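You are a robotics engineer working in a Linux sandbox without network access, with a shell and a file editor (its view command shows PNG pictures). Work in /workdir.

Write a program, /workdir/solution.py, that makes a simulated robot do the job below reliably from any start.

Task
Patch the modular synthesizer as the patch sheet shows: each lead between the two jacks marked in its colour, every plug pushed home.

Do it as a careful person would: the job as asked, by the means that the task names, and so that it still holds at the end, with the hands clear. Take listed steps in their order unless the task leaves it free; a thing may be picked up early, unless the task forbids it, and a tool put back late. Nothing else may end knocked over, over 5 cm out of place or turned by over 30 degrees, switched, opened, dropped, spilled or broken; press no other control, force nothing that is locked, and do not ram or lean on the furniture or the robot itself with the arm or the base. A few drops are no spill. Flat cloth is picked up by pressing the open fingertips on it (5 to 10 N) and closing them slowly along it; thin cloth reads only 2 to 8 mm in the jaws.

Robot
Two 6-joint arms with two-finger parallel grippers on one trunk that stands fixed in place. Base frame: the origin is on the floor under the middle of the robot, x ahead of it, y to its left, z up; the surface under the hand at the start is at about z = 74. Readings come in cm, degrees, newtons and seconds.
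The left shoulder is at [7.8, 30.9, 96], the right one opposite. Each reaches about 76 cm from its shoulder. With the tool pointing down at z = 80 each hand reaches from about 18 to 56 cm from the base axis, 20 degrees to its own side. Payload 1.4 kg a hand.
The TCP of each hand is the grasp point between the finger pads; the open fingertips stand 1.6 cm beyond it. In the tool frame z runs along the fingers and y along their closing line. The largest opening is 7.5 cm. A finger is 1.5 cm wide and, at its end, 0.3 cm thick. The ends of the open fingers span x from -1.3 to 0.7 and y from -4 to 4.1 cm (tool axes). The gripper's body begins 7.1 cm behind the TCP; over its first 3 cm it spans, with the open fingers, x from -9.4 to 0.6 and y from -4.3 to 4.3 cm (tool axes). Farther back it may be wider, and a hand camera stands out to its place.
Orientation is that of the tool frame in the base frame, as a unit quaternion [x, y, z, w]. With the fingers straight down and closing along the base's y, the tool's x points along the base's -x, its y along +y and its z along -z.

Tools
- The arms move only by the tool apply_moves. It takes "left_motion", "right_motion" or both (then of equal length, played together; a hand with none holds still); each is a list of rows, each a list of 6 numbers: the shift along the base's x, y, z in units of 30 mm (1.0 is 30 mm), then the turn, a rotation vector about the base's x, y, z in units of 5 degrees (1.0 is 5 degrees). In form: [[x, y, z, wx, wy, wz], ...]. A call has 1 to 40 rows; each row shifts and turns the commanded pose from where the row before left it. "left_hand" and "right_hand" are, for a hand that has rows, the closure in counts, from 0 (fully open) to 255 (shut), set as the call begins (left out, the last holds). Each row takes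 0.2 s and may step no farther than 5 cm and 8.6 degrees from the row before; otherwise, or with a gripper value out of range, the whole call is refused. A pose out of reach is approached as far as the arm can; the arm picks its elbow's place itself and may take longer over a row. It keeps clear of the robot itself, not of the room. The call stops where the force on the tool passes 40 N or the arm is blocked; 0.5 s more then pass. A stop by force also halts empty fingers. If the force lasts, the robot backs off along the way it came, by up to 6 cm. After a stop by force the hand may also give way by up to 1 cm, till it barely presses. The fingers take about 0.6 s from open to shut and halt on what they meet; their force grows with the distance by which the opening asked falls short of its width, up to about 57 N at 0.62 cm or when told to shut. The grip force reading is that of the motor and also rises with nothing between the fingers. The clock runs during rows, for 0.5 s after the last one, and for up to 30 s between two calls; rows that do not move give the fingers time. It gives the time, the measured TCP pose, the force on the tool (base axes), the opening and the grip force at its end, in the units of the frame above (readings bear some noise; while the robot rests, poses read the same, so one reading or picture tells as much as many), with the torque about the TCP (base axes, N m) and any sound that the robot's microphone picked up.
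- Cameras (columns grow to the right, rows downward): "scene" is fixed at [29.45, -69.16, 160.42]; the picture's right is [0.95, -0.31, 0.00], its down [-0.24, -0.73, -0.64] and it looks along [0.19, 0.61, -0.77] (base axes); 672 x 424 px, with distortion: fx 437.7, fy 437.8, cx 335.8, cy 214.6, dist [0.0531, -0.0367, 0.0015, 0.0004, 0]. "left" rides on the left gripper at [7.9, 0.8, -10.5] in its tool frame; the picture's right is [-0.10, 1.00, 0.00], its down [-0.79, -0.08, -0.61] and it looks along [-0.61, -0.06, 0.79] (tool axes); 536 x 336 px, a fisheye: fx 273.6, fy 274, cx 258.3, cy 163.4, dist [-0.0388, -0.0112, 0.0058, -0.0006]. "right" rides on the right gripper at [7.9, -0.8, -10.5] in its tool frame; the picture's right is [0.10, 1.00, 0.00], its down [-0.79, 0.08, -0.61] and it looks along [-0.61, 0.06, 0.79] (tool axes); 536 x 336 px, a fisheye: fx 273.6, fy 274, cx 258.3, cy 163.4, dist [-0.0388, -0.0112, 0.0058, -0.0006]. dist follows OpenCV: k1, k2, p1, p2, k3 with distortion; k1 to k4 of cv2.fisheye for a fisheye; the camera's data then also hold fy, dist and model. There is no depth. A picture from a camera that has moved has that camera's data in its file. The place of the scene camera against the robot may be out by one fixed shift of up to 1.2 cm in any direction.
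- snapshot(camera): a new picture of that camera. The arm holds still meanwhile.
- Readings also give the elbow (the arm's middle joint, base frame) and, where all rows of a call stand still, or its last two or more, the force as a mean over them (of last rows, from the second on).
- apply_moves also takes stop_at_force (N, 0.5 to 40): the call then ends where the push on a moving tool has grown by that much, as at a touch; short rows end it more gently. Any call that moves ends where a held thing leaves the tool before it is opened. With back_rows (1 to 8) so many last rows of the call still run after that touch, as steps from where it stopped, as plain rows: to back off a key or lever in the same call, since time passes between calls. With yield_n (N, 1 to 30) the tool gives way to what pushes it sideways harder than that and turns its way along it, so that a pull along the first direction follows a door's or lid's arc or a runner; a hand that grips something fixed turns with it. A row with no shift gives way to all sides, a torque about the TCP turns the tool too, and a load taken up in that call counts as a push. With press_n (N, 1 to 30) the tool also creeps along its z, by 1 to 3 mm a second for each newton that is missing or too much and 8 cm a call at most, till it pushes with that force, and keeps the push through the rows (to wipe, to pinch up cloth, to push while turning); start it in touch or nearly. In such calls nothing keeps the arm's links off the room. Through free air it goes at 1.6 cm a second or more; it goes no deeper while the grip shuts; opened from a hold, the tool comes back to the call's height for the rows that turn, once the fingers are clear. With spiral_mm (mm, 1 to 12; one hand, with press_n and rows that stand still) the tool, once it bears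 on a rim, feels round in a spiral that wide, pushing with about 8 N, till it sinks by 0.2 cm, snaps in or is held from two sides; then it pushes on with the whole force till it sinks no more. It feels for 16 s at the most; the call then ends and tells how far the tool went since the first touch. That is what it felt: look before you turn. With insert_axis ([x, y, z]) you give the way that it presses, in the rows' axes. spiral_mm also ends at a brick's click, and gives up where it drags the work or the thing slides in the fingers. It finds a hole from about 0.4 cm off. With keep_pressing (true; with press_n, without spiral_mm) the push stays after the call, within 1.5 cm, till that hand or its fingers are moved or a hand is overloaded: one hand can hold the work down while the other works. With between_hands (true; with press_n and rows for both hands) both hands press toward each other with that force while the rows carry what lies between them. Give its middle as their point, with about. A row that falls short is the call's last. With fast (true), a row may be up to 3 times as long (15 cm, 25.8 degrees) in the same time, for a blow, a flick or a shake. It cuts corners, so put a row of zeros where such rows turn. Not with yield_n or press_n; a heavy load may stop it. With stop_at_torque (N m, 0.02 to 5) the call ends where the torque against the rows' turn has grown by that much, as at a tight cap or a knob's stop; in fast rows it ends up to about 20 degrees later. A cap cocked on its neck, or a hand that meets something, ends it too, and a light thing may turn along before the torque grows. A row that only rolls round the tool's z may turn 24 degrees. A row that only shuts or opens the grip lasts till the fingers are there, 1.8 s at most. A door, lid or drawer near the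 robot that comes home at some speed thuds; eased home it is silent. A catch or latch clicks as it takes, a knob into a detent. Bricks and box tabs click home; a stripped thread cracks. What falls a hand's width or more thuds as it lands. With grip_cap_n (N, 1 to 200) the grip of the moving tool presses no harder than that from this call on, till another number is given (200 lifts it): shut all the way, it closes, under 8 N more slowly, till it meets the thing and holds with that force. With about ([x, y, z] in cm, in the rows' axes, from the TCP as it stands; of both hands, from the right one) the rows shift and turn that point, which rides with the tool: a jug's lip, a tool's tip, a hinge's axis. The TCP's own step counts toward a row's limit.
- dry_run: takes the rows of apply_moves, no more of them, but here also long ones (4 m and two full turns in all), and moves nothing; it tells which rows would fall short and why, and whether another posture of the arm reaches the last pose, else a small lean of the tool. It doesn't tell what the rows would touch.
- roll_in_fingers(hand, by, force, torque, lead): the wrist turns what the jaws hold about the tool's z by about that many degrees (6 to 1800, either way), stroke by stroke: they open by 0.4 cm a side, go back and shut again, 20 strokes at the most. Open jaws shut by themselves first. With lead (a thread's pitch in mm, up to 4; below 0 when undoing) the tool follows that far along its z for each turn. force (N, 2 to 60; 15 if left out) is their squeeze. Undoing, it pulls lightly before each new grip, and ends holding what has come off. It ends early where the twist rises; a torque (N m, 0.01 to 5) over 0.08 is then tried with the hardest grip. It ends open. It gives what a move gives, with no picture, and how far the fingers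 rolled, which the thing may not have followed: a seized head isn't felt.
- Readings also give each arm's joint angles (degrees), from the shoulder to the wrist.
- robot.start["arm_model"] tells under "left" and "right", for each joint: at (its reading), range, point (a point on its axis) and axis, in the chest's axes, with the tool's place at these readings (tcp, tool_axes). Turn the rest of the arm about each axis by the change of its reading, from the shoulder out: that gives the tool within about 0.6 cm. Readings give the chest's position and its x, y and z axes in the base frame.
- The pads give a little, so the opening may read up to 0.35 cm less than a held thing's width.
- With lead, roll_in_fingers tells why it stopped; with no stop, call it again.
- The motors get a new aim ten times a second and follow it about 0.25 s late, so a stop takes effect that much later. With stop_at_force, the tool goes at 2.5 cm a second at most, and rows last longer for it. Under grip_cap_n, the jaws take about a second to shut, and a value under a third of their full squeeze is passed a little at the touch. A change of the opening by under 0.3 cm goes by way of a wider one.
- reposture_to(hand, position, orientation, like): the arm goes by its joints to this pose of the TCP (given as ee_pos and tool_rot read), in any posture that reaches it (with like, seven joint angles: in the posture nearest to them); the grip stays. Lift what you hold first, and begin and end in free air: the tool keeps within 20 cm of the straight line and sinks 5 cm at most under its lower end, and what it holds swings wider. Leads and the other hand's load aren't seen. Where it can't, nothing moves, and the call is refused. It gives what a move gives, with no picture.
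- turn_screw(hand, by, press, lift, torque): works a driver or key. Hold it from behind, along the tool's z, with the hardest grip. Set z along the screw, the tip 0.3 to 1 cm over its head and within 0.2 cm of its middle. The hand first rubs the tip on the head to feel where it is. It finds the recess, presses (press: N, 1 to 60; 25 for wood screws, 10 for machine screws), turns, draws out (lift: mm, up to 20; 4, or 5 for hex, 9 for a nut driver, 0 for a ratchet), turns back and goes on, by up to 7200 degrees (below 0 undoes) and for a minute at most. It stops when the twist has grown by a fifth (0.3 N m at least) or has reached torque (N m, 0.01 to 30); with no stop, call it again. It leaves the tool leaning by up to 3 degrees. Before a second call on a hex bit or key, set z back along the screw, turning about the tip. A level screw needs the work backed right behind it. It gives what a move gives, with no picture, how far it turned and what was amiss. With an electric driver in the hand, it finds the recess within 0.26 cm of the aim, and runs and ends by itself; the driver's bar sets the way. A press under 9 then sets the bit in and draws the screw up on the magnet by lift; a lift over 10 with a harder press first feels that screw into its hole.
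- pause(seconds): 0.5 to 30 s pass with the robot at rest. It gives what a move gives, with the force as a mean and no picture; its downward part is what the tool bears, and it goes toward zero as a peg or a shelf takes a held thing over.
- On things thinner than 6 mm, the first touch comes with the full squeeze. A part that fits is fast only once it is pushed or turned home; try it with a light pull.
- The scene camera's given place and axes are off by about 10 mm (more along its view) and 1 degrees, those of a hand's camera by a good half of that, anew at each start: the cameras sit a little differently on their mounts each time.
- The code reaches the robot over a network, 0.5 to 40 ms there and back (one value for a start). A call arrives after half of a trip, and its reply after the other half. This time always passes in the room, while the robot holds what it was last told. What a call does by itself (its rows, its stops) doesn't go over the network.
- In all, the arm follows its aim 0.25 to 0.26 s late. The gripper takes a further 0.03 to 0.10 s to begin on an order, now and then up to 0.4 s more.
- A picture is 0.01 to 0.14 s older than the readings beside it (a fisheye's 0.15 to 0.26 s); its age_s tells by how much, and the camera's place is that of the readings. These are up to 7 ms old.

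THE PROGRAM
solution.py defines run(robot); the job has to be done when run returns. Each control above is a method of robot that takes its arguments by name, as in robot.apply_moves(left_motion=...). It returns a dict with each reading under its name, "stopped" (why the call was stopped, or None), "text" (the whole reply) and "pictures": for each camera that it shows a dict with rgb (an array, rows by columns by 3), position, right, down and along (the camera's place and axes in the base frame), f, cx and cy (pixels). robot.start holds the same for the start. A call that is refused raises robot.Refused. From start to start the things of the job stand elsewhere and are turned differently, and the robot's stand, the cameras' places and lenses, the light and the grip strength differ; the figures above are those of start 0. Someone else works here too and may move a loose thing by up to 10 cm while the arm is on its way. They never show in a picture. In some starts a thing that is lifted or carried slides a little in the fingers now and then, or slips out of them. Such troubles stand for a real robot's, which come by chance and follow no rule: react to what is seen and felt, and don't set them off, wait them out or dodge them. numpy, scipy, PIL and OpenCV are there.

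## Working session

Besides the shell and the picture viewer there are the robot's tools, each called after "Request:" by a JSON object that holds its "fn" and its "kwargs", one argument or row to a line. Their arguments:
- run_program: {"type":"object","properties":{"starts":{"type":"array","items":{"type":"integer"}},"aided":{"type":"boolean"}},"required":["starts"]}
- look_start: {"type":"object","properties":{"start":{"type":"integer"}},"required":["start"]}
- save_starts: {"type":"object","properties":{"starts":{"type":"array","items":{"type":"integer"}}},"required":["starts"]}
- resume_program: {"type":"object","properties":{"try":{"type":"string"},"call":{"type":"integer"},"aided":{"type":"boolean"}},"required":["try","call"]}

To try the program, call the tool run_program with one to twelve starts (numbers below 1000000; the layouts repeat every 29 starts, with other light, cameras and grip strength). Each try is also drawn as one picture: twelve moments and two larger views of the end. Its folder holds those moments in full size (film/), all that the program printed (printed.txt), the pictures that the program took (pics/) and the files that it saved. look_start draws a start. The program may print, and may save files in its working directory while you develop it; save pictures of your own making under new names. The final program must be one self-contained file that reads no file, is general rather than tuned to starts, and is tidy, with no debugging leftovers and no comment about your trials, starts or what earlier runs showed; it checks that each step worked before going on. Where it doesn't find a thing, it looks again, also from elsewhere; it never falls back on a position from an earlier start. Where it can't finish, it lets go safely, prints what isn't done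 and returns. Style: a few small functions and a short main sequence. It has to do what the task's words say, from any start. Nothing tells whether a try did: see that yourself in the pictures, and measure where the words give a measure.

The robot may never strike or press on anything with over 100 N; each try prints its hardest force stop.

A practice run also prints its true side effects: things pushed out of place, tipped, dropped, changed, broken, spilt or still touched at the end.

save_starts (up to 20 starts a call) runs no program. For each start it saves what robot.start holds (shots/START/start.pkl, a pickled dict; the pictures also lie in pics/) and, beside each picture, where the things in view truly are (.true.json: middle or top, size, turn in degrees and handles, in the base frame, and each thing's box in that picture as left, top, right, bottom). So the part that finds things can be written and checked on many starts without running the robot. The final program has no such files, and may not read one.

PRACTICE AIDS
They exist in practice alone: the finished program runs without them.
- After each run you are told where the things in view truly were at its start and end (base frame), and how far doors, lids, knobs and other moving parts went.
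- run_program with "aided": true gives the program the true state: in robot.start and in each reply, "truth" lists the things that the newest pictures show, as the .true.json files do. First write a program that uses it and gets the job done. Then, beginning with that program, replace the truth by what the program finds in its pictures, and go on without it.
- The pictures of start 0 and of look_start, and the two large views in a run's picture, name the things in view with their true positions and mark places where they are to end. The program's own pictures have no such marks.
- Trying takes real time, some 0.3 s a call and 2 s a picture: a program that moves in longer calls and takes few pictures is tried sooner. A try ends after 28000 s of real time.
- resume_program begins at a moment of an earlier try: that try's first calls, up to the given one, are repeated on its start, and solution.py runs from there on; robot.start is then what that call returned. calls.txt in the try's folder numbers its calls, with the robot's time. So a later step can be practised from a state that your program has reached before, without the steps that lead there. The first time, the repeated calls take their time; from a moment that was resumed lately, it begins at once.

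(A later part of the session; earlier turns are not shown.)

```bash
cd /workdir && cp -r src src_032 && python3 build.py dev && cat src/1_geometry.py src/2_vision.py src/3_plugs.py
```

```text
"""Patch a modular synthesizer as its patch sheet shows. Lengths are in cm, angles in degrees.

Poses are 4 x 4 frames. A board (the panel or the sheet) has x along its rows of jacks, y up its
slope and z out of its face. A plug has its origin in the middle of the barrel's rear face, x toward
the tip and z toward the hand.
"""
from collections import namedtuple
from contextlib import suppress
from itertools import product

import cv2
import numpy as np
from numpy.linalg import inv, norm
from scipy.ndimage import map_coordinates
from scipy.spatial.transform import Rotation

# The instrument
MODULE = 5.8
JACKS = np.array([((column - 5.5) * MODULE / 2, y, 0) for y, columns in
                  ((0, (0, 2, 3, 4, 6, 7, 10, 11)), (4.6, (0, 1, 2, 5, 6, 8, 9, 11))) for column in columns])
KNOBS = np.array([((module - 2.5) * MODULE, 11.9, 0) for module in range(6)])
SCREWS = np.array([(x + side, y, 0) for x in KNOBS[:, 0] for side in (-2, 2) for y in (-2, 16.8)])
PANEL_SLOPE, PANEL_HEIGHT, CASE_HALF_WIDTH = 35, 80.0, 18.8
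SHEET_SLOPE, SHEET_HEIGHT, SHEET_SCALE = 60, 83.5, np.array([1.12, 0.97, 1])
TABLE, MAT, MAT_EDGE = 74.0, 74.9, 21

# The leads: a plug's radius, how far its boot, coloured barrel and tip reach along it, how deep the tip goes in,
# and how far a loop stands out from its jacks
RADIUS, BOOT, BARREL, TIP, HOME, LOOP = 0.7, -1.2, 3.05, 6.6, 3.1, 24
HUES = {"red": (3, 11), "orange": (24, 10), "yellow": (52, 15),
        "green": (122, 32), "blue": (221, 22), "purple": (288, 28)}

# The arms: which readings are real joints, by how much friction makes each trail its aim, and N m per radian
JOINTS = [0, 1, 3, 4, 5, 6]
DRAG = np.array([0.3, 1.15, 0.85, 0.65, 0.55, 0.6])
STIFFNESS = np.array([80, 80, 80, 15, 12, 10])
STRAIGHTEST_ELBOW = 24  # an arm stretched further follows its rows badly

# The plate that the arms stand on
PLATE_EDGE, PLATE_TOP = 16, 86


class Trouble(Exception):
    """A step did not work."""


class Stopped(Trouble):
    """An arm did not get to the end of its move."""


class Lost(Trouble):
    """A plug is nowhere to be seen."""


class Hopeless(Exception):
    """The job cannot go on."""


# ---------------------------------------------------------------- frames

def frame(rotation, origin=(0, 0, 0)):
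    pose = np.eye(4)
    pose[:3, :3], pose[:3, 3] = rotation, origin
    return pose


def shift(x, y, z):
    return frame(np.eye(3), (x, y, z))


def turn(x, y, z):
    """The frame turned by a rotation vector."""
    return frame(cv2.Rodrigues(np.radians([x, y, z]))[0])


def rotation_vector(pose):
    return Rotation.from_matrix(pose[:3, :3]).as_rotvec(degrees=True)


def apply(pose, points):
    return np.asarray(points, float) @ pose[:3, :3].T + pose[:3, 3]


def tool_at(point, pitch, yaw=0):
    """The tool at a point, its fingers leaning forward from straight down by the pitch."""
    return shift(*point) @ turn(0, 0, yaw) @ turn(0, 180 - pitch, 0)


def board_at(point, slope, yaw):
    return shift(*point) @ turn(0, 0, yaw - 90) @ turn(slope, 0, 0)


def at_height(pose, z):
    return shift(0, 0, z - pose[2, 3]) @ pose


def distance(pose, other):
    return norm((pose - other)[:3, 3])


def heading(direction):
    return np.degrees(np.arctan2(direction[1], direction[0]))


def ramp(value, start, end):
    return np.clip((value - start) / (end - start), 0, 1)


def nudge(change):
    """The frame for three shifts and three turns."""
    return shift(*change[:3]) @ turn(*change[3:])


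def difference(pose, expected):
    """The three shifts and three turns that lead from an expected pose to a pose."""
    between = inv(expected) @ pose
    return np.r_[between[:3, 3], rotation_vector(between)]


def straight(start, end, count):
    """Poses in even steps from one pose to another."""
    return [start @ nudge(step / count * difference(end, start)) for step in range(1, count + 1)]


def spread(*deviations):
    """The covariance of quantities with these standard deviations."""
    return np.diag(np.square(deviations))


def linearise(function, at):
    value = function(at)
    return value, np.transpose([(function(at + step) - value) * 1000 for step in np.eye(len(at)) / 1000])


def adjust(pose, misfit, expected, doubt):
    """Make a pose's misfit least, heedless of outliers, given where it is expected and with what covariance.

    Gives the pose and its covariance.
    """
    for _ in range(5):
        miss, slope = linearise(lambda change: misfit(pose @ nudge(change)), np.zeros(6))
        weighted = slope.T / (1 + miss ** 2)
        covariance = inv(weighted @ slope + inv(doubt))
        pose = pose @ nudge(-covariance @ (weighted @ miss + inv(doubt) @ difference(pose, expected)))
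    return pose, covariance


# ---------------------------------------------------------------- pictures

class View:
    """A picture from a hand's fisheye camera, with the camera's pose."""

    def __init__(self, picture, pose):
        self.rgb = np.asarray(picture["rgb"], np.float32)
        self.pose = pose
        self.focal = np.array([picture["f"], picture["fy"]])
        self.centre = np.array([picture["cx"], picture["cy"]])
        self.lens = np.r_[np.asarray(picture["dist"])[::-1], 1]

    @property
    def eye(self):
        return self.pose[:3, 3]

    def project(self, points):
        local = (points - self.eye) @ self.pose[:3, :3]
        off = np.hypot(local[..., 0], local[..., 1]) + 1e-9
        angle = np.arctan2(off, local[..., 2])
        scale = angle * np.polyval(self.lens, angle ** 2) / off
        return local[..., :2] * scale[..., None] * self.focal + self.centre

    def rays(self, pixels):
        flat = (np.asarray(pixels, float) - self.centre) / self.focal
        angle = off = norm(flat, axis=-1, keepdims=True) + 1e-9
        for _ in range(8):
            angle = off / np.polyval(self.lens, angle ** 2)
        return np.concatenate([flat / off * np.sin(angle), np.cos(angle)], -1) @ self.pose[:3, :3].T

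    def gaps(self, points, edges, normals):
        """By how many pixels points lie outside their edges."""
        return ((self.project(points) - edges) * normals).sum(1)

    def rectify(self, board, step, margin=0):
        """The picture redrawn on the plane of a board."""
        pixels = self.project(apply(board, board_grid(step, margin))).astype(np.float32)
        return cv2.remap(self.rgb, pixels, None, cv2.INTER_CUBIC)

    def tint(self, colour, slack=0, pale=False):
        """How surely (0 to 1) each pixel has a lead's hue, give or take the slack.

        Wood is as warm as some leads, so pale pixels such as highlights count only if asked.
        """
        hue, saturation, value = cv2.split(cv2.cvtColor(self.rgb, cv2.COLOR_RGB2HSV))
        middle, width = HUES[colour]
        off = np.abs((hue - middle + 180) % 360 - 180) - slack
        least = np.interp(hue, [0, 12, 27, 60, 80, 330, 360], [0.5, 0.55, 0.68, 0.4, 0.27, 0.27, 0.5]) * (0.6 if pale else 1)
        return (ramp(off, width + 2, width - 2) * ramp(saturation, least - 0.04, least + 0.04)
                * ramp(saturation * value, 12, 24)).astype(np.float32)


def sample(image, pixels):
    if image.ndim == 3:
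        return np.stack([sample(channel, pixels) for channel in cv2.split(image)], -1)
    return map_coordinates(image, [pixels[..., 1], pixels[..., 0]], order=1)


def peak_offset(before, at, after):
    return np.clip(0.5 * (before - after) / np.minimum(before - 2 * at + after, -1e-9), -1, 1)


def find_edges(image, pixels, normals, reach, tint=None):
    """The steepest fall (in a colour picture: change) along each normal, and its size.

    With a tint, an edge counts for more where the tint ends at it.
    """
    steps = np.arange(-reach - 0.75, reach + 0.8, 0.25)
    profile = sample(image, pixels[:, None] + steps[:, None] * normals[:, None])
    fall = profile[:, :-6] - profile[:, 6:]
    fall = cv2.GaussianBlur(norm(fall, axis=-1) if image.ndim == 3 else fall, (0, 1), 2)
    favour = 1
    if tint is not None:
        inner, outer = (sample(tint, pixels[:, None] + (steps[3:-3, None] + side) * normals[:, None]) for side in (-2, 2.5))
        favour = (0.3 + inner) * (1.25 - outer)
    peaks = fall >= cv2.dilate(fall, np.ones((1, 3)))
    best = np.clip((fall * favour * peaks).argmax(1), 1, fall.shape[1] - 2)
    before, at, after = (fall[np.arange(len(best)), best + k] for k in (-1, 0, 1))
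    found = steps[best + 3] + 0.25 * peak_offset(before, at, after)
    return pixels + found[:, None] * normals, np.where((at >= before) & (at >= after), at, 0)


def normals_of(tangents):
    return np.c_[tangents[:, 1], -tangents[:, 0]] / (norm(tangents, axis=1, keepdims=True) + 1e-12)


# ---------------------------------------------------------------- the camera on the hand

def finger_outline():
    """Points on the outline of the open fingers, and the outline's direction at them (tool axes)."""
    z = np.linspace(-3.5, 1.3, 16)
    back = np.c_[np.full(16, 0.7), 3.75 + np.interp(z, [-4, -2, 0, 1.6], [1.97, 1.09, 0.52, 0.29]), z]
    end = np.linspace((0.7, 3.97, 1.6), (0.7, 3.82, 1.6), 5)
    sole = np.linspace((0.45, 3.75, 1.6), (0, 3.75, 1.6), 4)
    z = np.linspace(1.3, -2, 14)
    front = np.c_[np.interp(z, [-2, 0, 1.6], [-3, -1.8, -0.41]), np.full(14, 3.75), z]
    parts = [(part * (1, side, 1), side) for side in (-1, 1) for part in (back, end, sole, front)]
    return (np.vstack([part for part, _ in parts]),
            np.vstack([-side * np.gradient(part, axis=0) for part, side in parts]))


def fit_mount(pictures, nominal):
    """The camera's true pose on the hand, from the open fingers in its pictures; None if unclear."""
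    view = View(pictures[0], nominal)
    darkness = 255 - np.max([np.mean(picture["rgb"], axis=2) for picture in pictures], axis=0).astype(np.float32)
    points, along = finger_outline()
    normals = normals_of(view.project(points + 0.01 * along) - view.project(points))
    shifts = np.mgrid[-1.5:1.6:0.15, -1.5:1.6:0.15, -1.5:1.6:0.15].reshape(3, -1).T
    pixels, soft = view.project(points + shifts[:, None]), cv2.GaussianBlur(darkness, (0, 0), 1)
    contrast = sample(soft, pixels - 1.5 * normals) - sample(soft, pixels + 1.5 * normals)
    hand = shift(*shifts[np.sqrt(np.maximum(contrast, 0)).sum(1).argmax()])
    for reach in (4, 2.5, 2):
        edges, contrast = find_edges(darkness, view.project(apply(hand, points)), normals, reach)
        hand, _ = adjust(hand, lambda pose: 2 * ramp(contrast, 2, 10) * view.gaps(apply(pose, points), edges, normals),
                         np.eye(4), spread(2, 2, 2, 0.3, 0.3, 0.3))
    good = (contrast > 9) & (np.abs(view.gaps(apply(hand, points), edges, normals)) < 0.8)
    dbg("mount", hand[:3, 3], rotation_vector(hand), good.reshape(2, -1).mean(1))  #DBG
    return inv(hand) @ nominal if good.reshape(2, -1).mean(1).min() > 0.7 else None


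# ---------------------------------------------------------------- the panel and the sheet

def board_grid(step, margin=0):
    x, y = np.meshgrid(np.arange(-21 - margin, 21.001 + margin, step), np.arange(-4 - margin, 19.001 + margin, step))
    return np.stack([x, y, 0 * x], -1)


class Board:
    """A flat face known by its marks: groups of (places, half the size of a mark, its discs' radius and brightness)."""

    def __init__(self, slope, height, *groups):
        self.slope, self.height = slope, height
        image = np.zeros(board_grid(0.05).shape[:2], np.float32)
        for places, _, discs in groups:
            for (x, y, _), (radius, brightness) in product(places, discs):
                cv2.circle(image, (round((x + 21) * 320), round((y + 4) * 320)), round(radius * 320), brightness, -1, shift=4)
        self.looks = {step: cv2.GaussianBlur(image, (0, 0), np.hypot(1.8, 6 * step))[::round(step * 20), ::round(step * 20)]
                      for step in (0.05, 0.1)}
        self.marks = np.vstack([np.c_[places[:, :2].round(1), np.full(len(places), half)] for places, half, _ in groups])

    @staticmethod
    def patch(image, mark, step, margin=0):
        x, y, half = mark
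        left, top, size = round((x + 21 - half) / step), round((y + 4 - half) / step), round(2 * (half + margin) / step) + 1
        return image[top:top + size, left:left + size]

    def match(self, view, pose, step, reach):
        """For each mark, how well its look matches at each shift within the reach."""
        image = view.rectify(pose, step, reach).min(2)
        return [cv2.matchTemplate(self.patch(image, mark, step, reach), self.patch(self.looks[step], mark, step),
                                  cv2.TM_CCOEFF_NORMED) for mark in self.marks]

    def fit(self, view, expected, reach):
        """Refine a pose that is off by up to the reach. Gives how many marks fit, the pose and its covariance."""
        votes = sum(cv2.dilate(np.maximum(score - 0.5, 0), np.ones((7, 7))) for score in self.match(view, expected, 0.1, reach))
        y, x = np.unravel_index(cv2.GaussianBlur(votes, (0, 0), 2).argmax(), votes.shape)
        board = expected @ shift(x * 0.1 - reach, y * 0.1 - reach, 0)
        for step, reach, scale in ((0.1, 0.8, 3), (0.1, 0.5, 1), (0.05, 0.25, 0.3)):
            points, seen = [], []
            for (u, v, _), score in zip(self.marks, self.match(view, board, step, reach)):
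                y, x = np.unravel_index(score.argmax(), score.shape)
                if score[y, x] > 0.7 and 0 < min(x, y) and max(x, y) < len(score) - 1:
                    points.append((u, v, 0))
                    seen.append((u + (x + peak_offset(*score[y, x - 1:x + 2])) * step - reach,
                                 v + (y + peak_offset(*score[y - 1:y + 2, x])) * step - reach, 0))
            if len(points) < 8:
                return 0, board, None
            pixels = view.project(apply(board, seen))
            board, doubt = adjust(board, lambda pose: (view.project(apply(pose, points)) - pixels).ravel() / scale,
                                  expected, spread(5, 5, 5, 6, 6, 6))
        return int((norm(view.project(apply(board, points)) - pixels, axis=1) < 0.7).sum()), board, doubt

    def best_fit(self, view, guesses, reach):
        return max((self.fit(view, guess, reach) for guess in guesses), key=lambda fit: fit[0])

    def search(self, view):
        """Find the board anywhere on the table by its jacks, and fit it."""
        spots = np.zeros(view.rgb.shape[:2], np.float32)
        for size in (9, 11, 13, 17, 21, 27):
            padded = np.pad(view.rgb.min(2), size // 2, mode="edge")
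            pattern = cv2.resize(self.patch(self.looks[0.05], self.marks[0], 0.05), (size, size), interpolation=cv2.INTER_AREA)
            spots = np.maximum(spots, cv2.matchTemplate(padded, pattern, cv2.TM_CCOEFF_NORMED))
        spots = cv2.GaussianBlur(cv2.dilate(ramp(spots, 0.55, 0.8), np.ones((5, 5))), (0, 0), 2)
        places = np.mgrid[20:95:0.8, -50:60:0.8, self.height:self.height + 1].reshape(3, -1).T
        guesses = []
        for yaw in range(-32, 33, 4):
            offsets = apply(board_at((0, 0, 0), self.slope, yaw), self.marks[:len(JACKS)] * (1, 1, 0))
            score = sample(spots, view.project(places[:, None] + offsets)).sum(1)
            guesses.append((score.max(), board_at(places[score.argmax()], self.slope, yaw)))
        guesses.sort(key=lambda guess: -guess[0])
        return self.best_fit(view, [pose for _, pose in guesses[:4]], 3)


PANEL = Board(PANEL_SLOPE, PANEL_HEIGHT, (JACKS, 1.1, [(0.85, 1), (0.4, -0.2)]), (SCREWS, 0.5, [(0.22, 1)]))
SHEET = Board(SHEET_SLOPE, SHEET_HEIGHT, (JACKS * SHEET_SCALE, 1.2, [(0.7, -1)]), (KNOBS * SHEET_SCALE, 1.9, [(1.3, -1)]))


def read_sheet(view):
    """The two jacks that the sheet marks in each colour; None unless every jack on it is plain to see."""
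    count, sheet, _ = SHEET.search(view)
    ring = np.array([(np.cos(angle), np.sin(angle), 0) for angle in np.arange(0, 6.2, np.pi / 6)])
    around, inside = (sample(view.rgb, view.project(apply(sheet, (JACKS * SHEET_SCALE)[:, None] + radius * ring))) for radius in (1.4, 0.35))
    paper = np.percentile(around, 75, axis=(0, 1)) + 1
    hue, saturation, value = cv2.cvtColor(np.float32([inside.mean(1) / paper]), cv2.COLOR_RGB2HSV)[0].T
    dbg("sheet", count, sheet[:3, 3], paper, hue.round(), saturation * value, np.median(around / paper, axis=(1, 2)))  #DBG
    if count < 12 or np.median(around / paper, axis=(1, 2)).min() < 0.6:
        return None
    marked = {}
    for jack in np.flatnonzero(saturation * value > 0.2):
        marked.setdefault(min(HUES, key=lambda colour: abs((hue[jack] - HUES[colour][0] + 180) % 360 - 180)), []).append(jack)
    return marked if marked and all(len(jacks) == 2 for jacks in marked.values()) else None

# ---------------------------------------------------------------- the plugs

SURE, LIKELY = 0.87, 0.66  # scores of a spotted plug
Fit = namedtuple("Fit", "pose doubt share closeness")


def tilt_of(plug):
    """By how much a plug points downward."""
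    return -np.degrees(np.arcsin(plug[2, 0]))


def lying(plug):
    """A plug's frame without roll. It is level unless the plug's lead clearly holds its rear up."""
    return shift(*plug[:3, 3]) @ turn(0, 0, heading(plug[:, 0])) @ turn(0, max(tilt_of(plug) - 4, 0), 0)


def plug_pattern(angle, step):
    """Weights that add up to 1 on a barrel lying at this heading, and to less on any other shape."""
    x, y = np.meshgrid(*[np.arange(-3, 3.001, step)] * 2)
    along, across = apply(turn(0, 0, -angle), np.stack([x, y, 0 * x], -1)).transpose(2, 0, 1)[:2]
    across = np.abs(across)
    parts = ((1.0, (np.abs(along) < 1.4) & (across < 0.55)), (0.3, (np.abs(along + 2.3) < 0.5) & (across < 0.2)),
             (-1.0, (np.abs(along) < 2.4) & (np.abs(across - 1.3) < 0.3)), (-0.6, (np.abs(along - 2.5) < 0.5) & (across < 0.8)))
    return sum(weight * part / part.sum() for weight, part in parts).astype(np.float32) / 1.3


def spot_plugs(view, colour, panel, step=0.15):
    """The score and pose of the plugs of a colour that lie flat in a view, off the synthesizer."""
    x, y = np.meshgrid(np.arange(-30, 22, step) + panel[0, 3], np.arange(-32, 32, step) + view.eye[1])
    places = np.stack([x, y, 0 * x + MAT + RADIUS], -1)
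    flat = cv2.remap(view.tint(colour), view.project(places).astype(np.float32), None, cv2.INTER_LINEAR)
    eye, ends = apply(inv(panel), view.eye), apply(inv(panel), places)
    crossing = eye + (ends - eye) * (eye[2] / (eye[2] - ends[..., 2:]))
    hidden = (np.abs(crossing[..., 0]) < CASE_HALF_WIDTH + 0.5) & (np.maximum(crossing[..., 1], ends[..., 1] + 3) > -3)
    angles = np.arange(-180, 180, 10)
    scores = np.array([cv2.filter2D(flat, -1, plug_pattern(angle, step)) for angle in angles])
    best, plugs = scores.max(0) * ~hidden * (np.abs(ends[..., 0]) < 56), []
    while best.max() > 0.5 and len(plugs) < 6:
        row, column = np.unravel_index(best.argmax(), best.shape)
        middle = places[row, column]
        plug = shift(*middle) @ turn(0, 0, angles[scores[:, row, column].argmax()]) @ shift(-BARREL / 2, 0, 0)
        drop = (MAT - TABLE) * ramp(abs(ends[row, column, 0]), MAT_EDGE + 0.8, MAT_EDGE - 0.4)
        grounded = shift(*drop * (middle - view.eye) / (view.eye - middle)[2]) @ plug
        fit = fit_plug(view, colour, grounded, spread(0.7, 0.7, 0.05, 0.5, 0.5, 8), 0.5)
        plugs.append((0.3 * best.max() + 0.7 * fit.share, lying(fit.pose) if fit.share > 0.6 else grounded))
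        dbg("spot", colour, best.max(), fit.share, places[row, column], heading(plug[:, 0]))  #DBG
        cv2.line(best, *(np.int32((apply(plug, (x, 0, 0)) - places[0, 0])[:2] / step).tolist() for x in (-1.5, 4.5)), 0, round(2.4 / step))
    return plugs


def barrel_outline(view, plug):
    """Points of the barrel (plug axes) that make its outline in a view, and the outline's direction."""
    eye = apply(inv(plug), view.eye)
    facing, limb = np.arctan2(eye[2], eye[1]), np.arccos(min(RADIUS / norm(eye[1:]), 1))
    rear = 2 * np.pi - limb if eye[0] < 0 else -limb
    parts = [np.linspace(start, end, count + 2)[1:-1] for start, end, count in (
        ((0, -limb), (BARREL, -limb), 9), ((BARREL, -limb), (BARREL, limb), 13),
        ((BARREL, limb), (0, limb), 9), ((0, limb), (0, rear), 15))]
    parts = [np.c_[x, RADIUS * np.cos(facing + angle), RADIUS * np.sin(facing + angle)] for x, angle in map(np.transpose, parts)]
    return np.vstack(parts), np.vstack([np.gradient(part, axis=0) for part in parts])


def centre_plug(view, tint, plug, reach):
    """Shift a plug across the line of sight, by up to the reach, onto the best patch of its colour."""
    outline = view.project(apply(plug, barrel_outline(view, plug)[0]))
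    middle = apply(plug, (BARREL / 2, 0, 0))
    pixel, size = view.project(middle), view.focal[0] / norm(middle - view.eye)
    half, reach = int(np.abs(outline - pixel).max() + 0.6 * size), int(reach * size) + 1
    inside = cv2.fillConvexPoly(np.zeros((2 * half + 1,) * 2, np.uint8), cv2.convexHull(np.int32(outline - pixel + half + 0.5)), 1)
    gap = cv2.distanceTransform(1 - inside, cv2.DIST_L2, 3)
    around = (gap > 1) & (gap < 0.4 * size)
    patch = cv2.getRectSubPix(tint, (2 * (half + reach) + 1,) * 2, pixel.tolist())
    score = cv2.matchTemplate(patch, np.float32(inside / inside.sum() - around / around.sum()), cv2.TM_CCORR)
    score -= 0.1 * ((np.indices(score.shape) - reach) ** 2).sum(0) / reach ** 2
    found = pixel + np.array(np.unravel_index(score.argmax(), score.shape))[::-1] - reach
    return shift(*view.eye + view.rays(found) * norm(middle - view.eye) - middle) @ plug, score.max()


def behind_fingers(view, points, tool, opening):
    """Which points the fingers hide in a view."""
    rays = points[:, None] + np.linspace(0, 0.5, 40)[:, None] * (view.eye - points[:, None])
    x, y, z = np.moveaxis(apply(inv(tool), rays), -1, 0)
    within = np.abs(np.abs(y) - opening / 2 - 0.3) < 0.3 + 0.15 * ramp(norm(rays - points[:, None], axis=2), 0, 1)
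    return (within & (x < 0.85) & (z < 1.75) & (z < x + 2.2)).any(1)


def fit_plug(view, colour, expected, doubt, reach, arm=None, pale=False):
    """Fit a plug's pose to its outline. The share is the part of the visible outline that fits; the closeness ranks rival fits.

    Blur changes the outline's size, so that counts fully only close by, in an arm's fingers.
    """
    image, tint = view.rgb - 0.7 * view.rgb.mean(2, keepdims=True), view.tint(colour, 4, pale)
    plug, score = centre_plug(view, tint, expected, reach)

    def gaps(pose):
        """How far the outline lies outside the edges, apart from its excess all round, and that excess."""
        pixels = view.gaps(apply(pose, points), edges, normals)
        excess = 0 if arm else 0.9 * np.average(pixels, weights=weight ** 2 + 1e-6)
        return pixels - excess, np.clip(excess, -1.5, 1.5)

    excess = 0
    for reach in (4, 3, 2, 1.5):
        points, along = barrel_outline(view, plug)
        pixels = view.project(apply(plug, points))
        normals = normals_of(view.project(apply(plug, points + 0.01 * along)) - pixels)
        normals *= np.sign(((pixels - pixels.mean(0)) * normals).sum())
        edges, contrast = find_edges(image, pixels - excess * normals, normals, reach, tint)
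        boot = view.project(apply(plug, np.linspace((-0.3, 0, 0), (BOOT - 0.5, 0, 0), 12)))
        size = view.focal[0] / norm(plug[:3, 3] - view.eye)
        free = (points[:, 0] > 0) | (norm(pixels[:, None] - boot, axis=2).min(1) > 0.45 * size)
        if arm:
            free &= ~behind_fingers(view, apply(plug, points), arm.pose, arm.width)
        length = norm(view.project(apply(plug, points + along)) - pixels, axis=1)
        visible = ramp(length, 0, 2) * free
        weight = ramp(contrast, 2, 8) * np.sqrt(visible) * 4 / reach
        plug, covariance = adjust(plug, lambda pose: weight * gaps(pose)[0], expected, doubt)
        miss, excess = gaps(plug)
    found = (contrast > 5) & (score > 0.2)
    view.fit = (view.project(apply(plug, points)), edges, weight, miss, score, excess)  #DBG
    return Fit(plug, covariance, visible[found & (np.abs(miss) < 1.2)].sum() / (visible.sum() + 1),
               np.average(found * np.exp(-np.square(miss / 0.6)), weights=length * (1 + free)))


def fit_lying(view, colour, plug, doubt, reach):
    """Fit a loose plug, whose lead may hold its rear up."""
    guesses = [plug @ shift(BARREL, 0, tilt / 50) @ turn(0, tilt, 0) @ shift(-BARREL, 0, 0) for tilt in (0, 8, 16)]
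    fits = [fit_plug(view, colour, guess, doubt, reach) for guess in guesses]
    return max(fits, key=lambda fit: fit.closeness - 0.01 * abs(tilt_of(fit.pose)))
```

```bash
cd /workdir && cat src/4_arm.py src/5_bench.py
```

```text
# ---------------------------------------------------------------- the arms

class Arm:
    """One arm, steered by its joints so that their friction can be allowed for.

    Its errors are an offset of each joint's reading and a shift of its base. The sight of the panel tells them.
    """

    def __init__(self, robot, side):
        self.robot, self.side, start = robot, side, robot.start
        model, chest = start["arm_model"][side], frame(np.transpose(start["chest axes"]), start["chest position"])
        self.zero, self.limits, points, axes = (np.array(model[key], float)[JOINTS] for key in ("at", "range", "point", "axis"))
        self.points, self.axes = apply(chest, points), axes / norm(axes, axis=1, keepdims=True) @ chest[:3, :3].T
        self.home = chest @ frame(Rotation.from_matrix(np.transpose(model["tool_axes"])).as_matrix(), model["tcp"])
        self.limits[2, 0] = STRAIGHTEST_ELBOW
        self.outward = 1 if side == "left" else -1
        self.errors, self.doubt = np.zeros(9), spread(2, 1.5, 1.5, 2.5, 3.5, 2.5, 1.5, 1.5, 0.6)
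        self.read(start)
        self.aim, self.drag, self.bias = self.joints, DRAG, np.zeros(6)
        self.snapped, self.stopped, self.picked_at = False, False, None
        self.pictures = [start["pictures"][side]]
        axes = Rotation.from_matrix(np.transpose([self.pictures[0][key] for key in ("right", "down", "along")]))
        self.mount = inv(self.pose) @ frame(axes.as_matrix(), self.pictures[0]["position"])

    @property
    def pose(self):
        return self.chain(self.joints, self.errors)[0]

    def read(self, reply):
        self.joints, self.width = np.array(reply[self.side + "_joint angles"], float)[JOINTS], reply[self.side + "_width"]
        force = np.array(reply[self.side + "_wrist_force"])
        self.shaking = norm(force - reply.get(self.side + "_mean force", force)) > 3.5
        self.force = force  #DBG

    def chain(self, joints, errors=np.zeros(9)):
        """The tool's pose, and the joints' axes and a point on each, at these readings."""
        link, axes, points = shift(*errors[6:]), [], []
        for axis, point, angle in zip(self.axes, self.points, np.radians(joints + errors[:6] - self.zero)):
            axes.append(link[:3, :3] @ axis)
            points.append(apply(link, point))
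            rotation = cv2.Rodrigues(axis * angle)[0]
            link = link @ frame(rotation, point - rotation @ point)
        return link @ self.home, np.array(axes), np.array(points)

    def correct(self, pose, doubt):
        """Learn the errors from where the tool is seen to be (a Kalman filter). False if that is not credible."""
        errors, prior = self.errors, self.doubt + spread(*[0.12] * 6, 0.02, 0.02, 0.02)
        for _ in range(3):
            miss, slope = linearise(lambda errors: difference(self.chain(self.joints, errors)[0], pose), errors)
            miss = miss + slope @ (self.errors - errors)
            trust = inv(slope @ prior @ slope.T + doubt + spread(0.1, 0.1, 0.1, 0.3, 0.3, 0.3))
            errors = self.errors - prior @ slope.T @ trust @ miss
        dbg("  errors", self.side, errors, "miss", miss, "chi", miss @ trust @ miss)  #DBG
        if miss @ trust @ miss > 60:
            return False
        self.errors, self.doubt = errors, prior - prior @ slope.T @ trust @ slope @ prior
        return True

    def solve(self, pose, margin=1.5):
        """The joint readings that come nearest to a pose."""
        joints = np.array([heading(pose[:3, 3] - self.points[0]) * self.axes[0, 2], 30, 70, 40, 90, 0])
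        for _ in range(30):
            tool, axes, points = self.chain(joints, self.errors)
            miss = np.r_[pose[:3, 3] - tool[:3, 3], 20 * np.radians(rotation_vector(pose @ inv(tool)))]
            if norm(miss) < 0.003:
                break
            jacobian = np.c_[np.cross(axes, tool[:3, 3] - points), 20 * axes].T
            step = np.degrees(np.linalg.solve(jacobian.T @ jacobian + np.eye(6), jacobian.T @ miss))
            joints = self.within(joints + step * min(1, 25 / np.abs(step).max()), margin)
        return joints

    def within(self, joints, margin=0.5):
        return np.clip(joints, self.limits[:, 0] + margin, self.limits[:, 1] - margin)

    def reaches(self, *poses, margin=5):
        return all(norm(difference(self.chain(self.solve(pose, margin), self.errors)[0], pose)) < 0.05 for pose in poses)

    def rows(self, start, end, pace):
        """Rows that turn the joints evenly from one aim to another, by at most the pace (cm) each."""
        count = 1
        while True:
            poses = [self.chain(joints)[0] for joints in np.linspace(start, end, count + 1)]
            rows = np.array([np.r_[(after - before)[:3, 3] / 3, rotation_vector(after @ inv(before)) / 5]
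                             for before, after in zip(poses, poses[1:])])
            excess = max(norm(rows[:, :3], axis=1).max(), norm(rows[:, 3:], axis=1).max()) * 3 / pace
            if excess <= 1:
                return rows.tolist()
            count = int(np.ceil(count * excess))

    def send(self, rows, aim, opening=None):
        """Play rows that end at an aim, and let the arm come to rest."""
        hand = {} if opening is None else {self.side + "_hand": int(np.clip(round(255 - opening * 34.2), 0, 255))}
        rows = rows + [[0] * 6] * 2
        for first in range(0, len(rows), 40):
            reply = self.robot.apply_moves(**{self.side + "_motion": rows[first:first + 40]}, **hand)
            self.read(reply)
            self.snapped |= "snap" in reply["text"]
            if reply["stopped"] or "out of reach" in reply["text"]:
                self.aim, self.stopped = self.joints, True
                raise Stopped(f"the {self.side} arm stopped short")
        self.aim = aim

    def aim_at(self, *aims, pace=1.5):
        aims = [self.aim, *map(self.within, aims)]
        self.send([row for start, end in zip(aims, aims[1:]) for row in self.rows(start, end, pace)], aims[-1])

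    def renew_aim(self):
        """Give the aim outright, since a stop leaves it only roughly known. For free air."""
        pose, self.stopped = self.chain(self.aim)[0], False
        self.read(self.robot.reposture_to(hand=self.side, position=pose[:3, 3].tolist(),
                                          orientation=Rotation.from_matrix(pose[:3, :3]).as_quat().tolist()))

    def move(self, *poses, pace=3.5, opening=None, touch=None):
        """Go through the poses, aiming each joint beyond its goal by as much as it will trail.

        A move that may end in a touch goes its last leg at that pace. The others teach how much the joints trail.
        """
        rows, aim, goal = [], self.aim, self.joints
        for pose in poses:
            start, goal = goal, self.solve(pose)
            way = np.sign(goal - start) * (np.abs(goal - start) > 0.06)
            lag = np.where(way == 0, aim - start, self.bias + way * self.drag)
            if np.abs(start + lag - aim).max() > 0.2:
                rows, aim = rows + self.rows(aim, self.within(start + lag), 4.5), self.within(start + lag)
            rows, aim = rows + self.rows(aim, self.within(goal + lag), pose is poses[-1] and touch or pace), self.within(goal + lag)
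        self.send(rows, aim, opening)
        if not touch:
            surprise = np.clip(goal - self.joints, -0.5, 0.5) * (np.abs(goal - start) > 0.3) / max(pace - 1.5, 1)
            self.bias, self.drag = self.bias + 0.2 * surprise, self.drag + 0.1 * way * surprise
        dbg("  move", self.side, len(rows), self.pose[:3, 3], "err", (self.pose - poses[-1])[:3, 3], rotation_vector(self.pose @ inv(poses[-1])), "dq", goal - start, "qerr", self.joints - goal, "F", self.force, "w", self.width, step=(self.side, pace, goal - start, aim - self.joints, self.joints - goal, touch))  #DBG

    def trim(self, point, line):
        """Bring a point of the tool onto the x axis of a frame by two wrist joints, which do not stick as the others do."""
        for _ in range(5):
            tool, axes, points = self.chain(self.joints, self.errors)
            miss = apply(inv(line) @ tool, point)[1:]
            dbg("  trim", miss, (self.aim - self.joints)[3:5])  #DBG
            if norm(miss) < 0.08:
                return
            step = np.zeros(6)
            step[3:5] = -np.degrees(np.linalg.solve((np.cross(axes, apply(tool, point) - points)[3:5] @ line[:3, 1:3]).T, miss))
            slack = np.maximum(0.6 * self.drag - np.sign(step) * (self.aim - self.joints - self.bias), 0)
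            self.aim_at(self.aim + (np.abs(step) > 0.1) * (np.clip(step, -3, 3) + np.sign(step) * slack))

    def spring(self, joints, point, force):
        """By how much the joints give when the tool bears a force at a point."""
        _, axes, points = self.chain(joints, self.errors)
        return np.degrees(np.cross(axes, (point - points) / 100) @ force / STIFFNESS)

    def press(self, pose, point, force):
        """Aim as far beyond a pose as makes a force at a point."""
        goal = self.solve(pose)
        self.aim_at(goal + self.bias + self.drag * np.clip(2 * (goal - self.joints), -1, 1) + self.spring(goal, point, force))

    def grip(self, opening):
        self.send([[0] * 6] * 2, self.aim, opening)

    def holds_plug(self, by_barrel=True):
        return (1.0 if by_barrel else 0.3) < self.width < 1.6

    def snapshot(self):
        for _ in range(3):
            if self.shaking:
                self.read(self.robot.pause(seconds=1))
        return self.robot.snapshot(camera=self.side)["pictures"][self.side]


# ---------------------------------------------------------------- the bench

def hand_points(opening):
    """Points on the hull of the hand and its camera (tool axes)."""
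    corners = [(0.7, 1.6), (-0.4, 1.6), (-1.8, 0), (-4, -2.2), (-6, -3.7), (-9.4, -4.5), (-9.4, -18), (0.7, -18), (0.7, -7), (0.7, 1.6)]
    x, z = np.vstack([np.linspace(start, end, 8) for start, end in zip(corners, corners[1:])]).T
    y = np.where(z < -4.4, 4.3, opening / 2 + np.interp(z, [-4, -2, 0, 1.6], [1.97, 1.1, 0.52, 0.3]))
    camera = list(product((7, 10), (-2.5, 2.5), (-13, -10)))
    return np.vstack([np.c_[x, side * y, z] for side in (-1, -0.5, 0, 0.5, 1)] + [camera])


class Bench:
    """The two arms and the synthesizer between them. Only one arm is over the table's middle at a time."""

    def __init__(self, robot):
        self.left, self.right = self.arms = Arm(robot, "left"), Arm(robot, "right")
        self.busy, self.failed, self.panel, self.level = self.right, None, None, None
        self.places, self.tried, self.plugged, self.home, self.troubles = {}, [], {}, [], 0

    def park(self, arm):
        arm.move(tool_at((25, 52 * arm.outward, 100), 5, 25 * arm.outward), pace=4.5)

    def take(self, arm):
        if arm is not self.busy:
            self.park(self.busy)
        self.busy = arm
        return arm

    def set_panel(self, seen, tcp):
        """Fix where the panel stands, from how it looks from a hand whose place is read better than its tilt."""
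        level = seen @ inv(board_at((0, 0, 0), PANEL_SLOPE, 0))
        turned = turn(0, 0, heading(level[:, 0]))
        x, y, _ = tcp - apply(turned @ inv(level), tcp)
        self.level = shift(x, y, 0) @ turned
        self.panel = self.level @ board_at((0, 0, PANEL_HEIGHT), PANEL_SLOPE, 0)
        dbg("panel", self.panel[:3, 3], heading(self.level[:, 0]), panel=self.panel)  #DBG

    def locate(self, arm, view, search):
        """Correct an arm and its view by the panel, if that is seen. The view's panel is where it then seems to be.

        The modules look much alike, so a search also tries the panel one module to either side.
        """
        count, seen, doubt = (0, None, None) if self.panel is None else PANEL.fit(view, self.panel, 3 if search else 1.5)
        enough = 18 - len(self.plugged) // 2 if search else 10
        if search and count < enough:
            count, seen, doubt = PANEL.search(view)
        if search:
            count, seen, doubt = PANEL.best_fit(view, [seen @ shift(x, 0, 0) for x in (0, -MODULE, MODULE)], 1)
        dbg("  marks", count)  #DBG
        view.panel = self.panel
        if count < enough:
            return False
        if self.panel is None:
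            self.set_panel(seen, arm.pose[:3, 3])
        hand = inv(seen) @ arm.pose
        _, slope = linearise(lambda change: difference(inv(nudge(change)) @ hand, hand), np.zeros(6))
        if not arm.correct(self.panel @ hand, slope @ doubt @ slope.T):
            if not search or count < enough + 4:
                return False
            self.set_panel(seen, arm.pose[:3, 3])
        view.pose, view.panel = arm.pose @ arm.mount, arm.pose @ inv(hand)
        return True

    def look(self, arm, search=False):
        view = View(arm.snapshot(), arm.pose @ arm.mount)
        view.located = self.locate(arm, view, search)
        return view

    def look_at(self, ahead, aside):
        """Look down at a place on the table, given from the middle of the panel's lower row, with a hand that can."""
        for pitch, arm in product((10, 15, 20, 25, 30), (self.busy, *self.arms)):
            pose = tool_at(apply(self.level, (ahead - 23 * np.tan(np.radians(pitch + 18)), aside, 99)), pitch)
            if arm.reaches(pose):
                self.take(arm).move(pose, opening=7.5)
                return self.look(arm, search=True)
        return None

    def clearance(self, tool, opening, plugs=True):
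        """How far the hand is from the robot's own base plate, the case, its knobs and (if asked) the plugs in its panel."""
        points = apply(tool, hand_points(opening))
        (x, y, z), ahead = apply(inv(self.panel), points).T, apply(inv(self.level), points)[:, 0]
        boxes = [(points[:, 0] - PLATE_EDGE - 0.5, points[:, 2] - PLATE_TOP - 1),
                 (np.abs(x) - CASE_HALF_WIDTH, z - 0.3, -3 - ahead, ahead - 18),
                 (np.abs(x) - 16, z - 1.6, -z, np.abs(y - 11.9) - 1.3),
                 (np.abs(x) - 17, z - 5, -z, np.abs(y - 2.3) - 3.3)]
        return min(np.max(box, axis=0).min() for box in boxes[:3 + plugs])

    def off_loops(self, tool):
        """How far the hand's camera, which would hook them, is from the loops of the leads that are in at both ends."""
        ahead, aside, z = apply(inv(self.level) @ tool, (8.5, 0, -11.3))
        loops = [JACKS[jacks] for jacks in map(self.jacks_with, HUES) if len(jacks) == 2]
        return min((max(abs(aside + x.mean()) - np.ptp(x) / 2 - 2.7, z - 90 - y.max() / 2, ahead - 3, y.min() - LOOP - ahead)
                    for x, y, _ in map(np.transpose, loops)), default=np.inf)

    def jacks_with(self, colour):
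        return [jack for jack, plug in self.plugged.items() if plug == colour]

    def aside(self, pose):
        """How far to the left of the panel's middle something is."""
        return apply(inv(self.level), pose[:3, 3])[1]


def survey(bench, arm):
    """Find the camera's true place on a hand, and the panel from there."""
    middle = 12 if bench.panel is None else bench.panel[1, 3]
    for x, aside, pitch in ((28, 0, 10), (22, 14, 5), (33, 4, 15), (20, 6, 5), (30, 26, 10), (26, 36, 10)):
        y = arm.outward * (max(arm.outward * middle, -2) + aside)
        bench.take(arm).move(tool_at((x, y, 99), pitch), opening=7.5)
        arm.pictures.append(arm.snapshot())
        mount = fit_mount(arm.pictures, arm.mount)
        if mount is not None:
            arm.mount = mount
            if bench.locate(arm, View(arm.pictures[-1], arm.pose @ mount), search=True):
                return
    raise Hopeless(f"the {arm.side} hand does not find the panel")


def read_patch(bench):
    """Read the sheet that stands behind the synthesizer."""
    arm = bench.take(bench.left)
    for ahead, aside, pitch in ((7, 3, 48), (5, 10, 52), (10, 14, 55), (8, -6, 55), (3, 20, 42), (12, 6, 42)):
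        pose = tool_at(apply(bench.level, (ahead, aside, 107)), pitch)
        if arm.reaches(pose):
            arm.move(pose)
            patch = read_sheet(View(arm.snapshot(), arm.pose @ arm.mount))
            if patch:
                return patch
    raise Hopeless("the patch sheet cannot be read")


def find_leads(bench):
    """Note where the plugs of each colour lie on the mats beside the synthesizer."""
    views = [bench.look_at(9, 32 * side) for side in (-1, 1)]
    for view in views: dbg("lookout", "all", bench.busy.side, 0, v=view)  #DBG
    for colour in HUES:
        spots = [spot for view in views if view for spot in spot_plugs(view, colour, bench.panel) if spot[0] > SURE]
        if spots:
            bench.places[colour] = pair_of(bench, spots)
    dbg("places", {colour: [apply(inv(bench.level), plug[:3, 3])[:2].round().tolist() for plug in plugs] for colour, plugs in bench.places.items()})  #DBG


def pair_of(bench, spots):
    """The best of some spotted plugs, with any beside it. The inner one comes first."""
    _, best = max(spots, key=lambda spot: spot[0])
    return sorted((plug for _, plug in spots if distance(plug, best) < 6), key=lambda plug: abs(bench.aside(plug)))
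```

```bash
cd /workdir && cat src/6_fetch.py
```

```text
# ---------------------------------------------------------------- fetching a plug

def grasp_pose(pitch):
    """The tool on a lying plug, with the fingertips just on the ground beside it."""
    reach = 1.6 * np.cos(np.radians(pitch)) + 0.7 * np.sin(np.radians(abs(pitch)))
    return tool_at(((34 - pitch) / 40, 0, reach - RADIUS - 0.1), pitch)


PICK_PITCH, WIDE, LOOSE, CAGE = 48, 3.2, 2.4, 1.8
CARRY_GRASP, PUSH_GRASP = shift(0.95, 0, 0.2) @ grasp_pose(PICK_PITCH), shift(0.9, 0, 0.1) @ grasp_pose(66)


def approach(pitch, roll, yaw=0, along=0):
    """The poses by which the hand comes down on a lying plug (plug axes): two to look from, and two to land by.

    A hand that takes the plug askew swings round from even more askew.
    """
    grasp, swing = shift(0, 0, abs(roll) / 60) @ grasp_pose(pitch), 30 * np.sin(np.radians(yaw))
    poses = tool_at((-pitch / 8, 0, 10), 0.63 * pitch), tool_at((-pitch / 24, 0, 5.5), 0.83 * pitch), shift(0, 0, 1.8) @ grasp, grasp
    return [shift(along + 1.25, 0, 0) @ turn(roll, 0, 0) @ turn(0, 0, yaw + more * swing) @ shift(-1, 0, 0) @ pose
            for pose, more in zip(poses, (2, 1, 0, 0))]


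def socket(panel, jack, roll):
    """The frame at the mouth of a jack, its x pointing in."""
    return panel @ shift(*JACKS[jack]) @ turn(0, 0, 90) @ turn(0, 90, 0) @ turn(roll, 0, 0)


def seated(mouth, depth, lean=0):
    """The pose of a plug whose tip is so deep in a jack."""
    return mouth @ shift(depth, 0, 0) @ turn(0, -lean, 0) @ shift(-TIP, 0, 0)


def find_plug(bench, colour):
    """Look for a loose plug of a colour, first where its lead lay. Gives the view and the plug's pose."""
    places, found = bench.places.get(colour, []), []
    side = np.sign(bench.aside(places[0])) if places else 1
    for ahead, aside in ((9, 32), (0, 24), (-6, 0), (8, 46), (-10, 20), (0, -26), (12, -36)):
        view = bench.look_at(ahead, aside * side)
        spots = [(score, plug) for score, plug in (spot_plugs(view, colour, bench.panel) if view else [])
                 if score > LIKELY and sum(distance(plug, place) < 2.5 for place in bench.tried) < 3]
        dbg("lookout", colour, bench.busy.side, len(spots), v=view)  #DBG
        if any(score > SURE for score, _ in spots):
            found = [(1, view, pair_of(bench, [spot for spot in spots if spot[0] > SURE])[0])]
            break
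        found += [(score, view, plug) for score, plug in spots]
    if not found:
        raise Lost(f"no loose {colour} plug is to be seen")
    _, view, plug = max(found, key=lambda spot: spot[0])
    bench.tried.append(plug)
    return view, plug


def can_pick(bench, arm, plug, poses, opening, margin):
    """Whether an arm can go through an approach with a margin. A margin below zero lets it pass among the loops."""
    tools = [plug @ pose for pose in poses]
    return (all(bench.clearance(tool, opening) > margin and (margin < 0 or bench.off_loops(tool) > margin) for tool in tools)
            and arm.reaches(tools[-1], tools[0]))


def roll_at(bench, arm, jack):
    """The roll about a jack's axis with which an arm can put a plug in, leaning it a little; None if there is none."""
    for roll, lean in sorted(product(range(0, -61 * arm.outward, -5 * arm.outward), (-2, 1, 4)), key=lambda pair: abs(pair[0]) + 5 * pair[1]):
        mouth = socket(bench.panel, jack, roll)
        if arm.reaches(*(seated(mouth, depth, lean) @ CARRY_GRASP for depth in (-1, 1)), seated(mouth, HOME) @ PUSH_GRASP):
            return roll
    return None


def plan(bench, plug, routes, margin=0.3, yaws=(0, 15, -15, 30, -30)):
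    """The route (arm, jack, roll) that suits a plug as it lies, and the approach and opening to pick it up with; or None."""
    ways, options = sorted((2 * abs(roll) + abs(yaw), roll, yaw) for roll in range(-10, 11, 5) for yaw in yaws), []
    for arm in {arm for arm, _, _ in routes}:
        for cost, roll, yaw in ways:
            way = approach(PICK_PITCH, roll, yaw, 0.3 if yaw else 0), WIDE + abs(yaw) / 30
            if can_pick(bench, arm, plug, *way, margin):
                cost += 4 * (arm is not bench.busy) + 50 * (arm is bench.failed)
                options += [(cost + abs(route[2]) + 8 * distance(plug, socket(bench.panel, route[1], 0)), route, *way)
                            for route in routes if route[0] is arm]
                _WAY[id(way[0])] = (roll, yaw)  #DBG
                break
    dbg("plan", apply(inv(bench.level), plug[:3, 3]), heading(plug[:, 0]), [(round(cost), arm.side, int(jack), roll, _WAY[id(poses)]) for cost, (arm, jack, roll), poses, _ in options])  #DBG
    return min(options, key=lambda option: option[0])[1:] if options else None


def free_side(view, plug):
    """1 or -1 if another lead lies against one flank of a plug, so that a finger has to come down between them; else 0."""
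    leads, flank = np.max([view.tint(colour) for colour in HUES], axis=0), np.mgrid[0.3:2.4:0.3, 1.3:2:0.2, :1].reshape(3, -1).T
    left, right = (sample(leads, view.project(apply(plug, flank * (1, side, 1)))).mean() > 0.45 for side in (1, -1))
    dbg("flanks", *(sample(leads, view.project(apply(plug, flank * (1, side, 1)))).mean() for side in (1, -1)))  #DBG
    return int(right) - int(left)


def pick(bench, arm, colour, plug, poses, opening):
    """Come down on a plug by sight and grasp it."""
    arm.move(shift(0, 0, 9) @ plug @ poses[0], plug @ poses[0], opening=opening)
    doubt = spread(0.3, 1, 0.4, 0.5, 3, 8)
    for reach, onward, touch in ((2, poses[1:2], None), (1, poses[2:], 0.5)):
        view = bench.look(arm)
        plug, doubt, share, _ = fit_lying(view, colour, plug, doubt + spread(0.1, 0.1, 0.1, 0.3, 0.5, 0.5), reach)
        dbg("plug", share, plug[:3, 3], difference(plug, lying(plug))[3:], heading(plug[:, 0]), v=view, plug=plug, tool=arm.pose, colour=colour)  #DBG
        if share < 0.55:
            raise Trouble(f"the {colour} plug is not where it was")
        landing = lying(plug) @ shift(0, free_side(view, plug) * min(opening / 2 - 0.8, 0.8), 0)
        arm.move(*(landing @ pose for pose in onward), pace=2, touch=touch)
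    grasp_plug(arm, colour, lying(plug) @ poses[-1])


def grasp_plug(arm, colour, tool):
    """Narrow the fingers about a plug, settle them on the ground, and shut them."""
    arm.move(shift(0, 0, -0.3) @ tool, opening=CAGE, touch=0.5)
    arm.picked_at = arm.pose
    arm.grip(0)
    if not arm.holds_plug(by_barrel=False):
        raise Trouble(f"the fingers missed the {colour} plug")


def lay_down(arm, tool):
    """Carry the held plug to a pose of the tool on the ground, and let it go between the fingers."""
    lifted = at_height(arm.pose, max(arm.pose[2, 3], tool[2, 3] + min(2 + distance(tool, arm.pose) / 2, 20)))
    arm.move(*straight(arm.pose, lifted, 3), at_height(tool, lifted[2, 3]), shift(0, 0, 1.5) @ tool, tool, pace=2, touch=0.5)
    arm.grip(CAGE)


def free_spots(bench, view, colour, plug):
    """Places on a plug's mat to lay it, best first: near, clear of other leads, new, and with its stiff lead little turned or stretched."""
    others = np.max([view.tint(other) for other in HUES if other != colour], axis=0)
    footprint = np.mgrid[-6:7:0.5, -2.5:2.6:0.5, :1].reshape(3, -1).T
    side, skew = bench.aside(bench.places.get(colour, [plug])[0]), heading((inv(bench.level) @ plug)[:, 0])
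    places = [place for places in bench.places.values() for place in places if bench.aside(place) * side > 0]
    spots = [shift(*place[:3, 3]) @ frame(bench.level[:3, :3]) @ shift(-back, 0, 0) @ turn(0, 0, share * skew)
             for place, back, share in product(places, (1, 4, 8, 11), (1, 0.5, 0))]
    return sorted(spots, key=lambda spot: distance(spot, plug) + abs(difference(spot, plug)[5]) / 6
                  + 3 * sum(max(distance(spot, socket(bench.panel, jack, 0)) - 28, 0) for jack in bench.jacks_with(colour))
                  + 200 * sample(others, view.project(apply(spot, footprint))).mean()
                  + 6 * sum(distance(spot, place) < 4 for place in bench.tried[:-1]))


def awkward_grasp(bench, plug, spot, arms):
    """The plainest way to take a plug from above and lay it on a spot: arm, approach, and the turn that it is laid with."""
    for margin, pitches in ((0.3, (20, 0, -15)), (-0.2, (-15, 0, 20))):
        for along, arm, yaw, roll, pitch in product((0, 1, 1.9, 4), arms, (0, 180), (0, 10, -10, 20, -20, 30, -30), pitches):
            poses = approach(pitch, roll, yaw, along)
            if can_pick(bench, arm, plug, poses, LOOSE, margin):
                for twist in (0, 35, -35, 70, -70):
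                    if can_pick(bench, arm, spot @ turn(0, 0, twist), poses[-1:], LOOSE, 0.3):
                        dbg("relay", arm.side, "margin", margin, "along", along, "yaw", yaw, "roll", roll, "pitch", pitch, "twist", twist, spot[:3, 3], heading(spot[:, 0]))  #DBG
                        return arm, poses, twist
    raise Trouble("no hand gets at a plug")


def lay_better(bench, view, colour, plug, routes):
    """Move an awkward plug to where it can be fetched. Gives its route if it is then in the hand.

    Its lead would pull it back, so the fingers stay about it while they turn to their new grasp.
    """
    for spot in free_spots(bench, view, colour, plug):
        choice = plan(bench, spot, routes, margin=1.5, yaws=[0])
        if choice:
            break
    else:
        raise Trouble(f"there is no place to fetch the {colour} plug from")
    route, (*_, regrasp), _ = choice
    arm, poses, twist = awkward_grasp(bench, plug, spot, sorted(bench.arms, key=lambda arm: arm is not route[0]))
    pick(bench, bench.take(arm), colour, plug, poses, LOOSE)
    laid, by_barrel = spot @ turn(0, 0, twist) @ poses[-1], arm.holds_plug()
    lay_down(arm, laid)
    view = bench.look(arm)
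    fits = [fit_plug(view, colour, spot @ turn(0, 0, skew), spread(1, 0.5, 0.1, 0.5, 1, 20), 1.5, arm) for skew in range(-32, 33, 8)]
    plug, _, share, _ = max(fits, key=lambda fit: fit.closeness)
    tool = spot @ shift(*apply(inv(spot) @ plug, (0.7, 0, 0))[:2] - (0.7, 0), 0) @ regrasp
    dbg("laid", share, difference(plug, spot), v=view, tool=arm.pose, plug=plug, colour=colour, width=arm.width)  #DBG
    if share < 0.6 or not by_barrel or arm is not route[0] or abs(difference(tool, laid)[5]) > 30:
        back_off(arm)
        return None
    arm.move(*straight(laid, tool, 4), pace=1, touch=1)
    grasp_plug(arm, colour, tool)
    return route


def fetch(bench, colour, routes):
    """Get a plug into a hand that can put it in a jack. Gives its route, or None if it has only been moved."""
    view, plug = find_plug(bench, colour)
    choice = plan(bench, plug, routes)
    if choice is None:
        return lay_better(bench, view, colour, plug, routes)
    route, poses, opening = choice
    pick(bench, bench.take(route[0]), colour, plug, poses, opening)
    return route


def back_off(arm):
    """Draw a hand back into free air, and steady its aim there."""
    away = shift(-3.4, 0, 4.9) @ arm.pose
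    arm.move(away, at_height(away, max(away[2, 3], 95)), pace=2, touch=2.5)
    arm.renew_aim()
```

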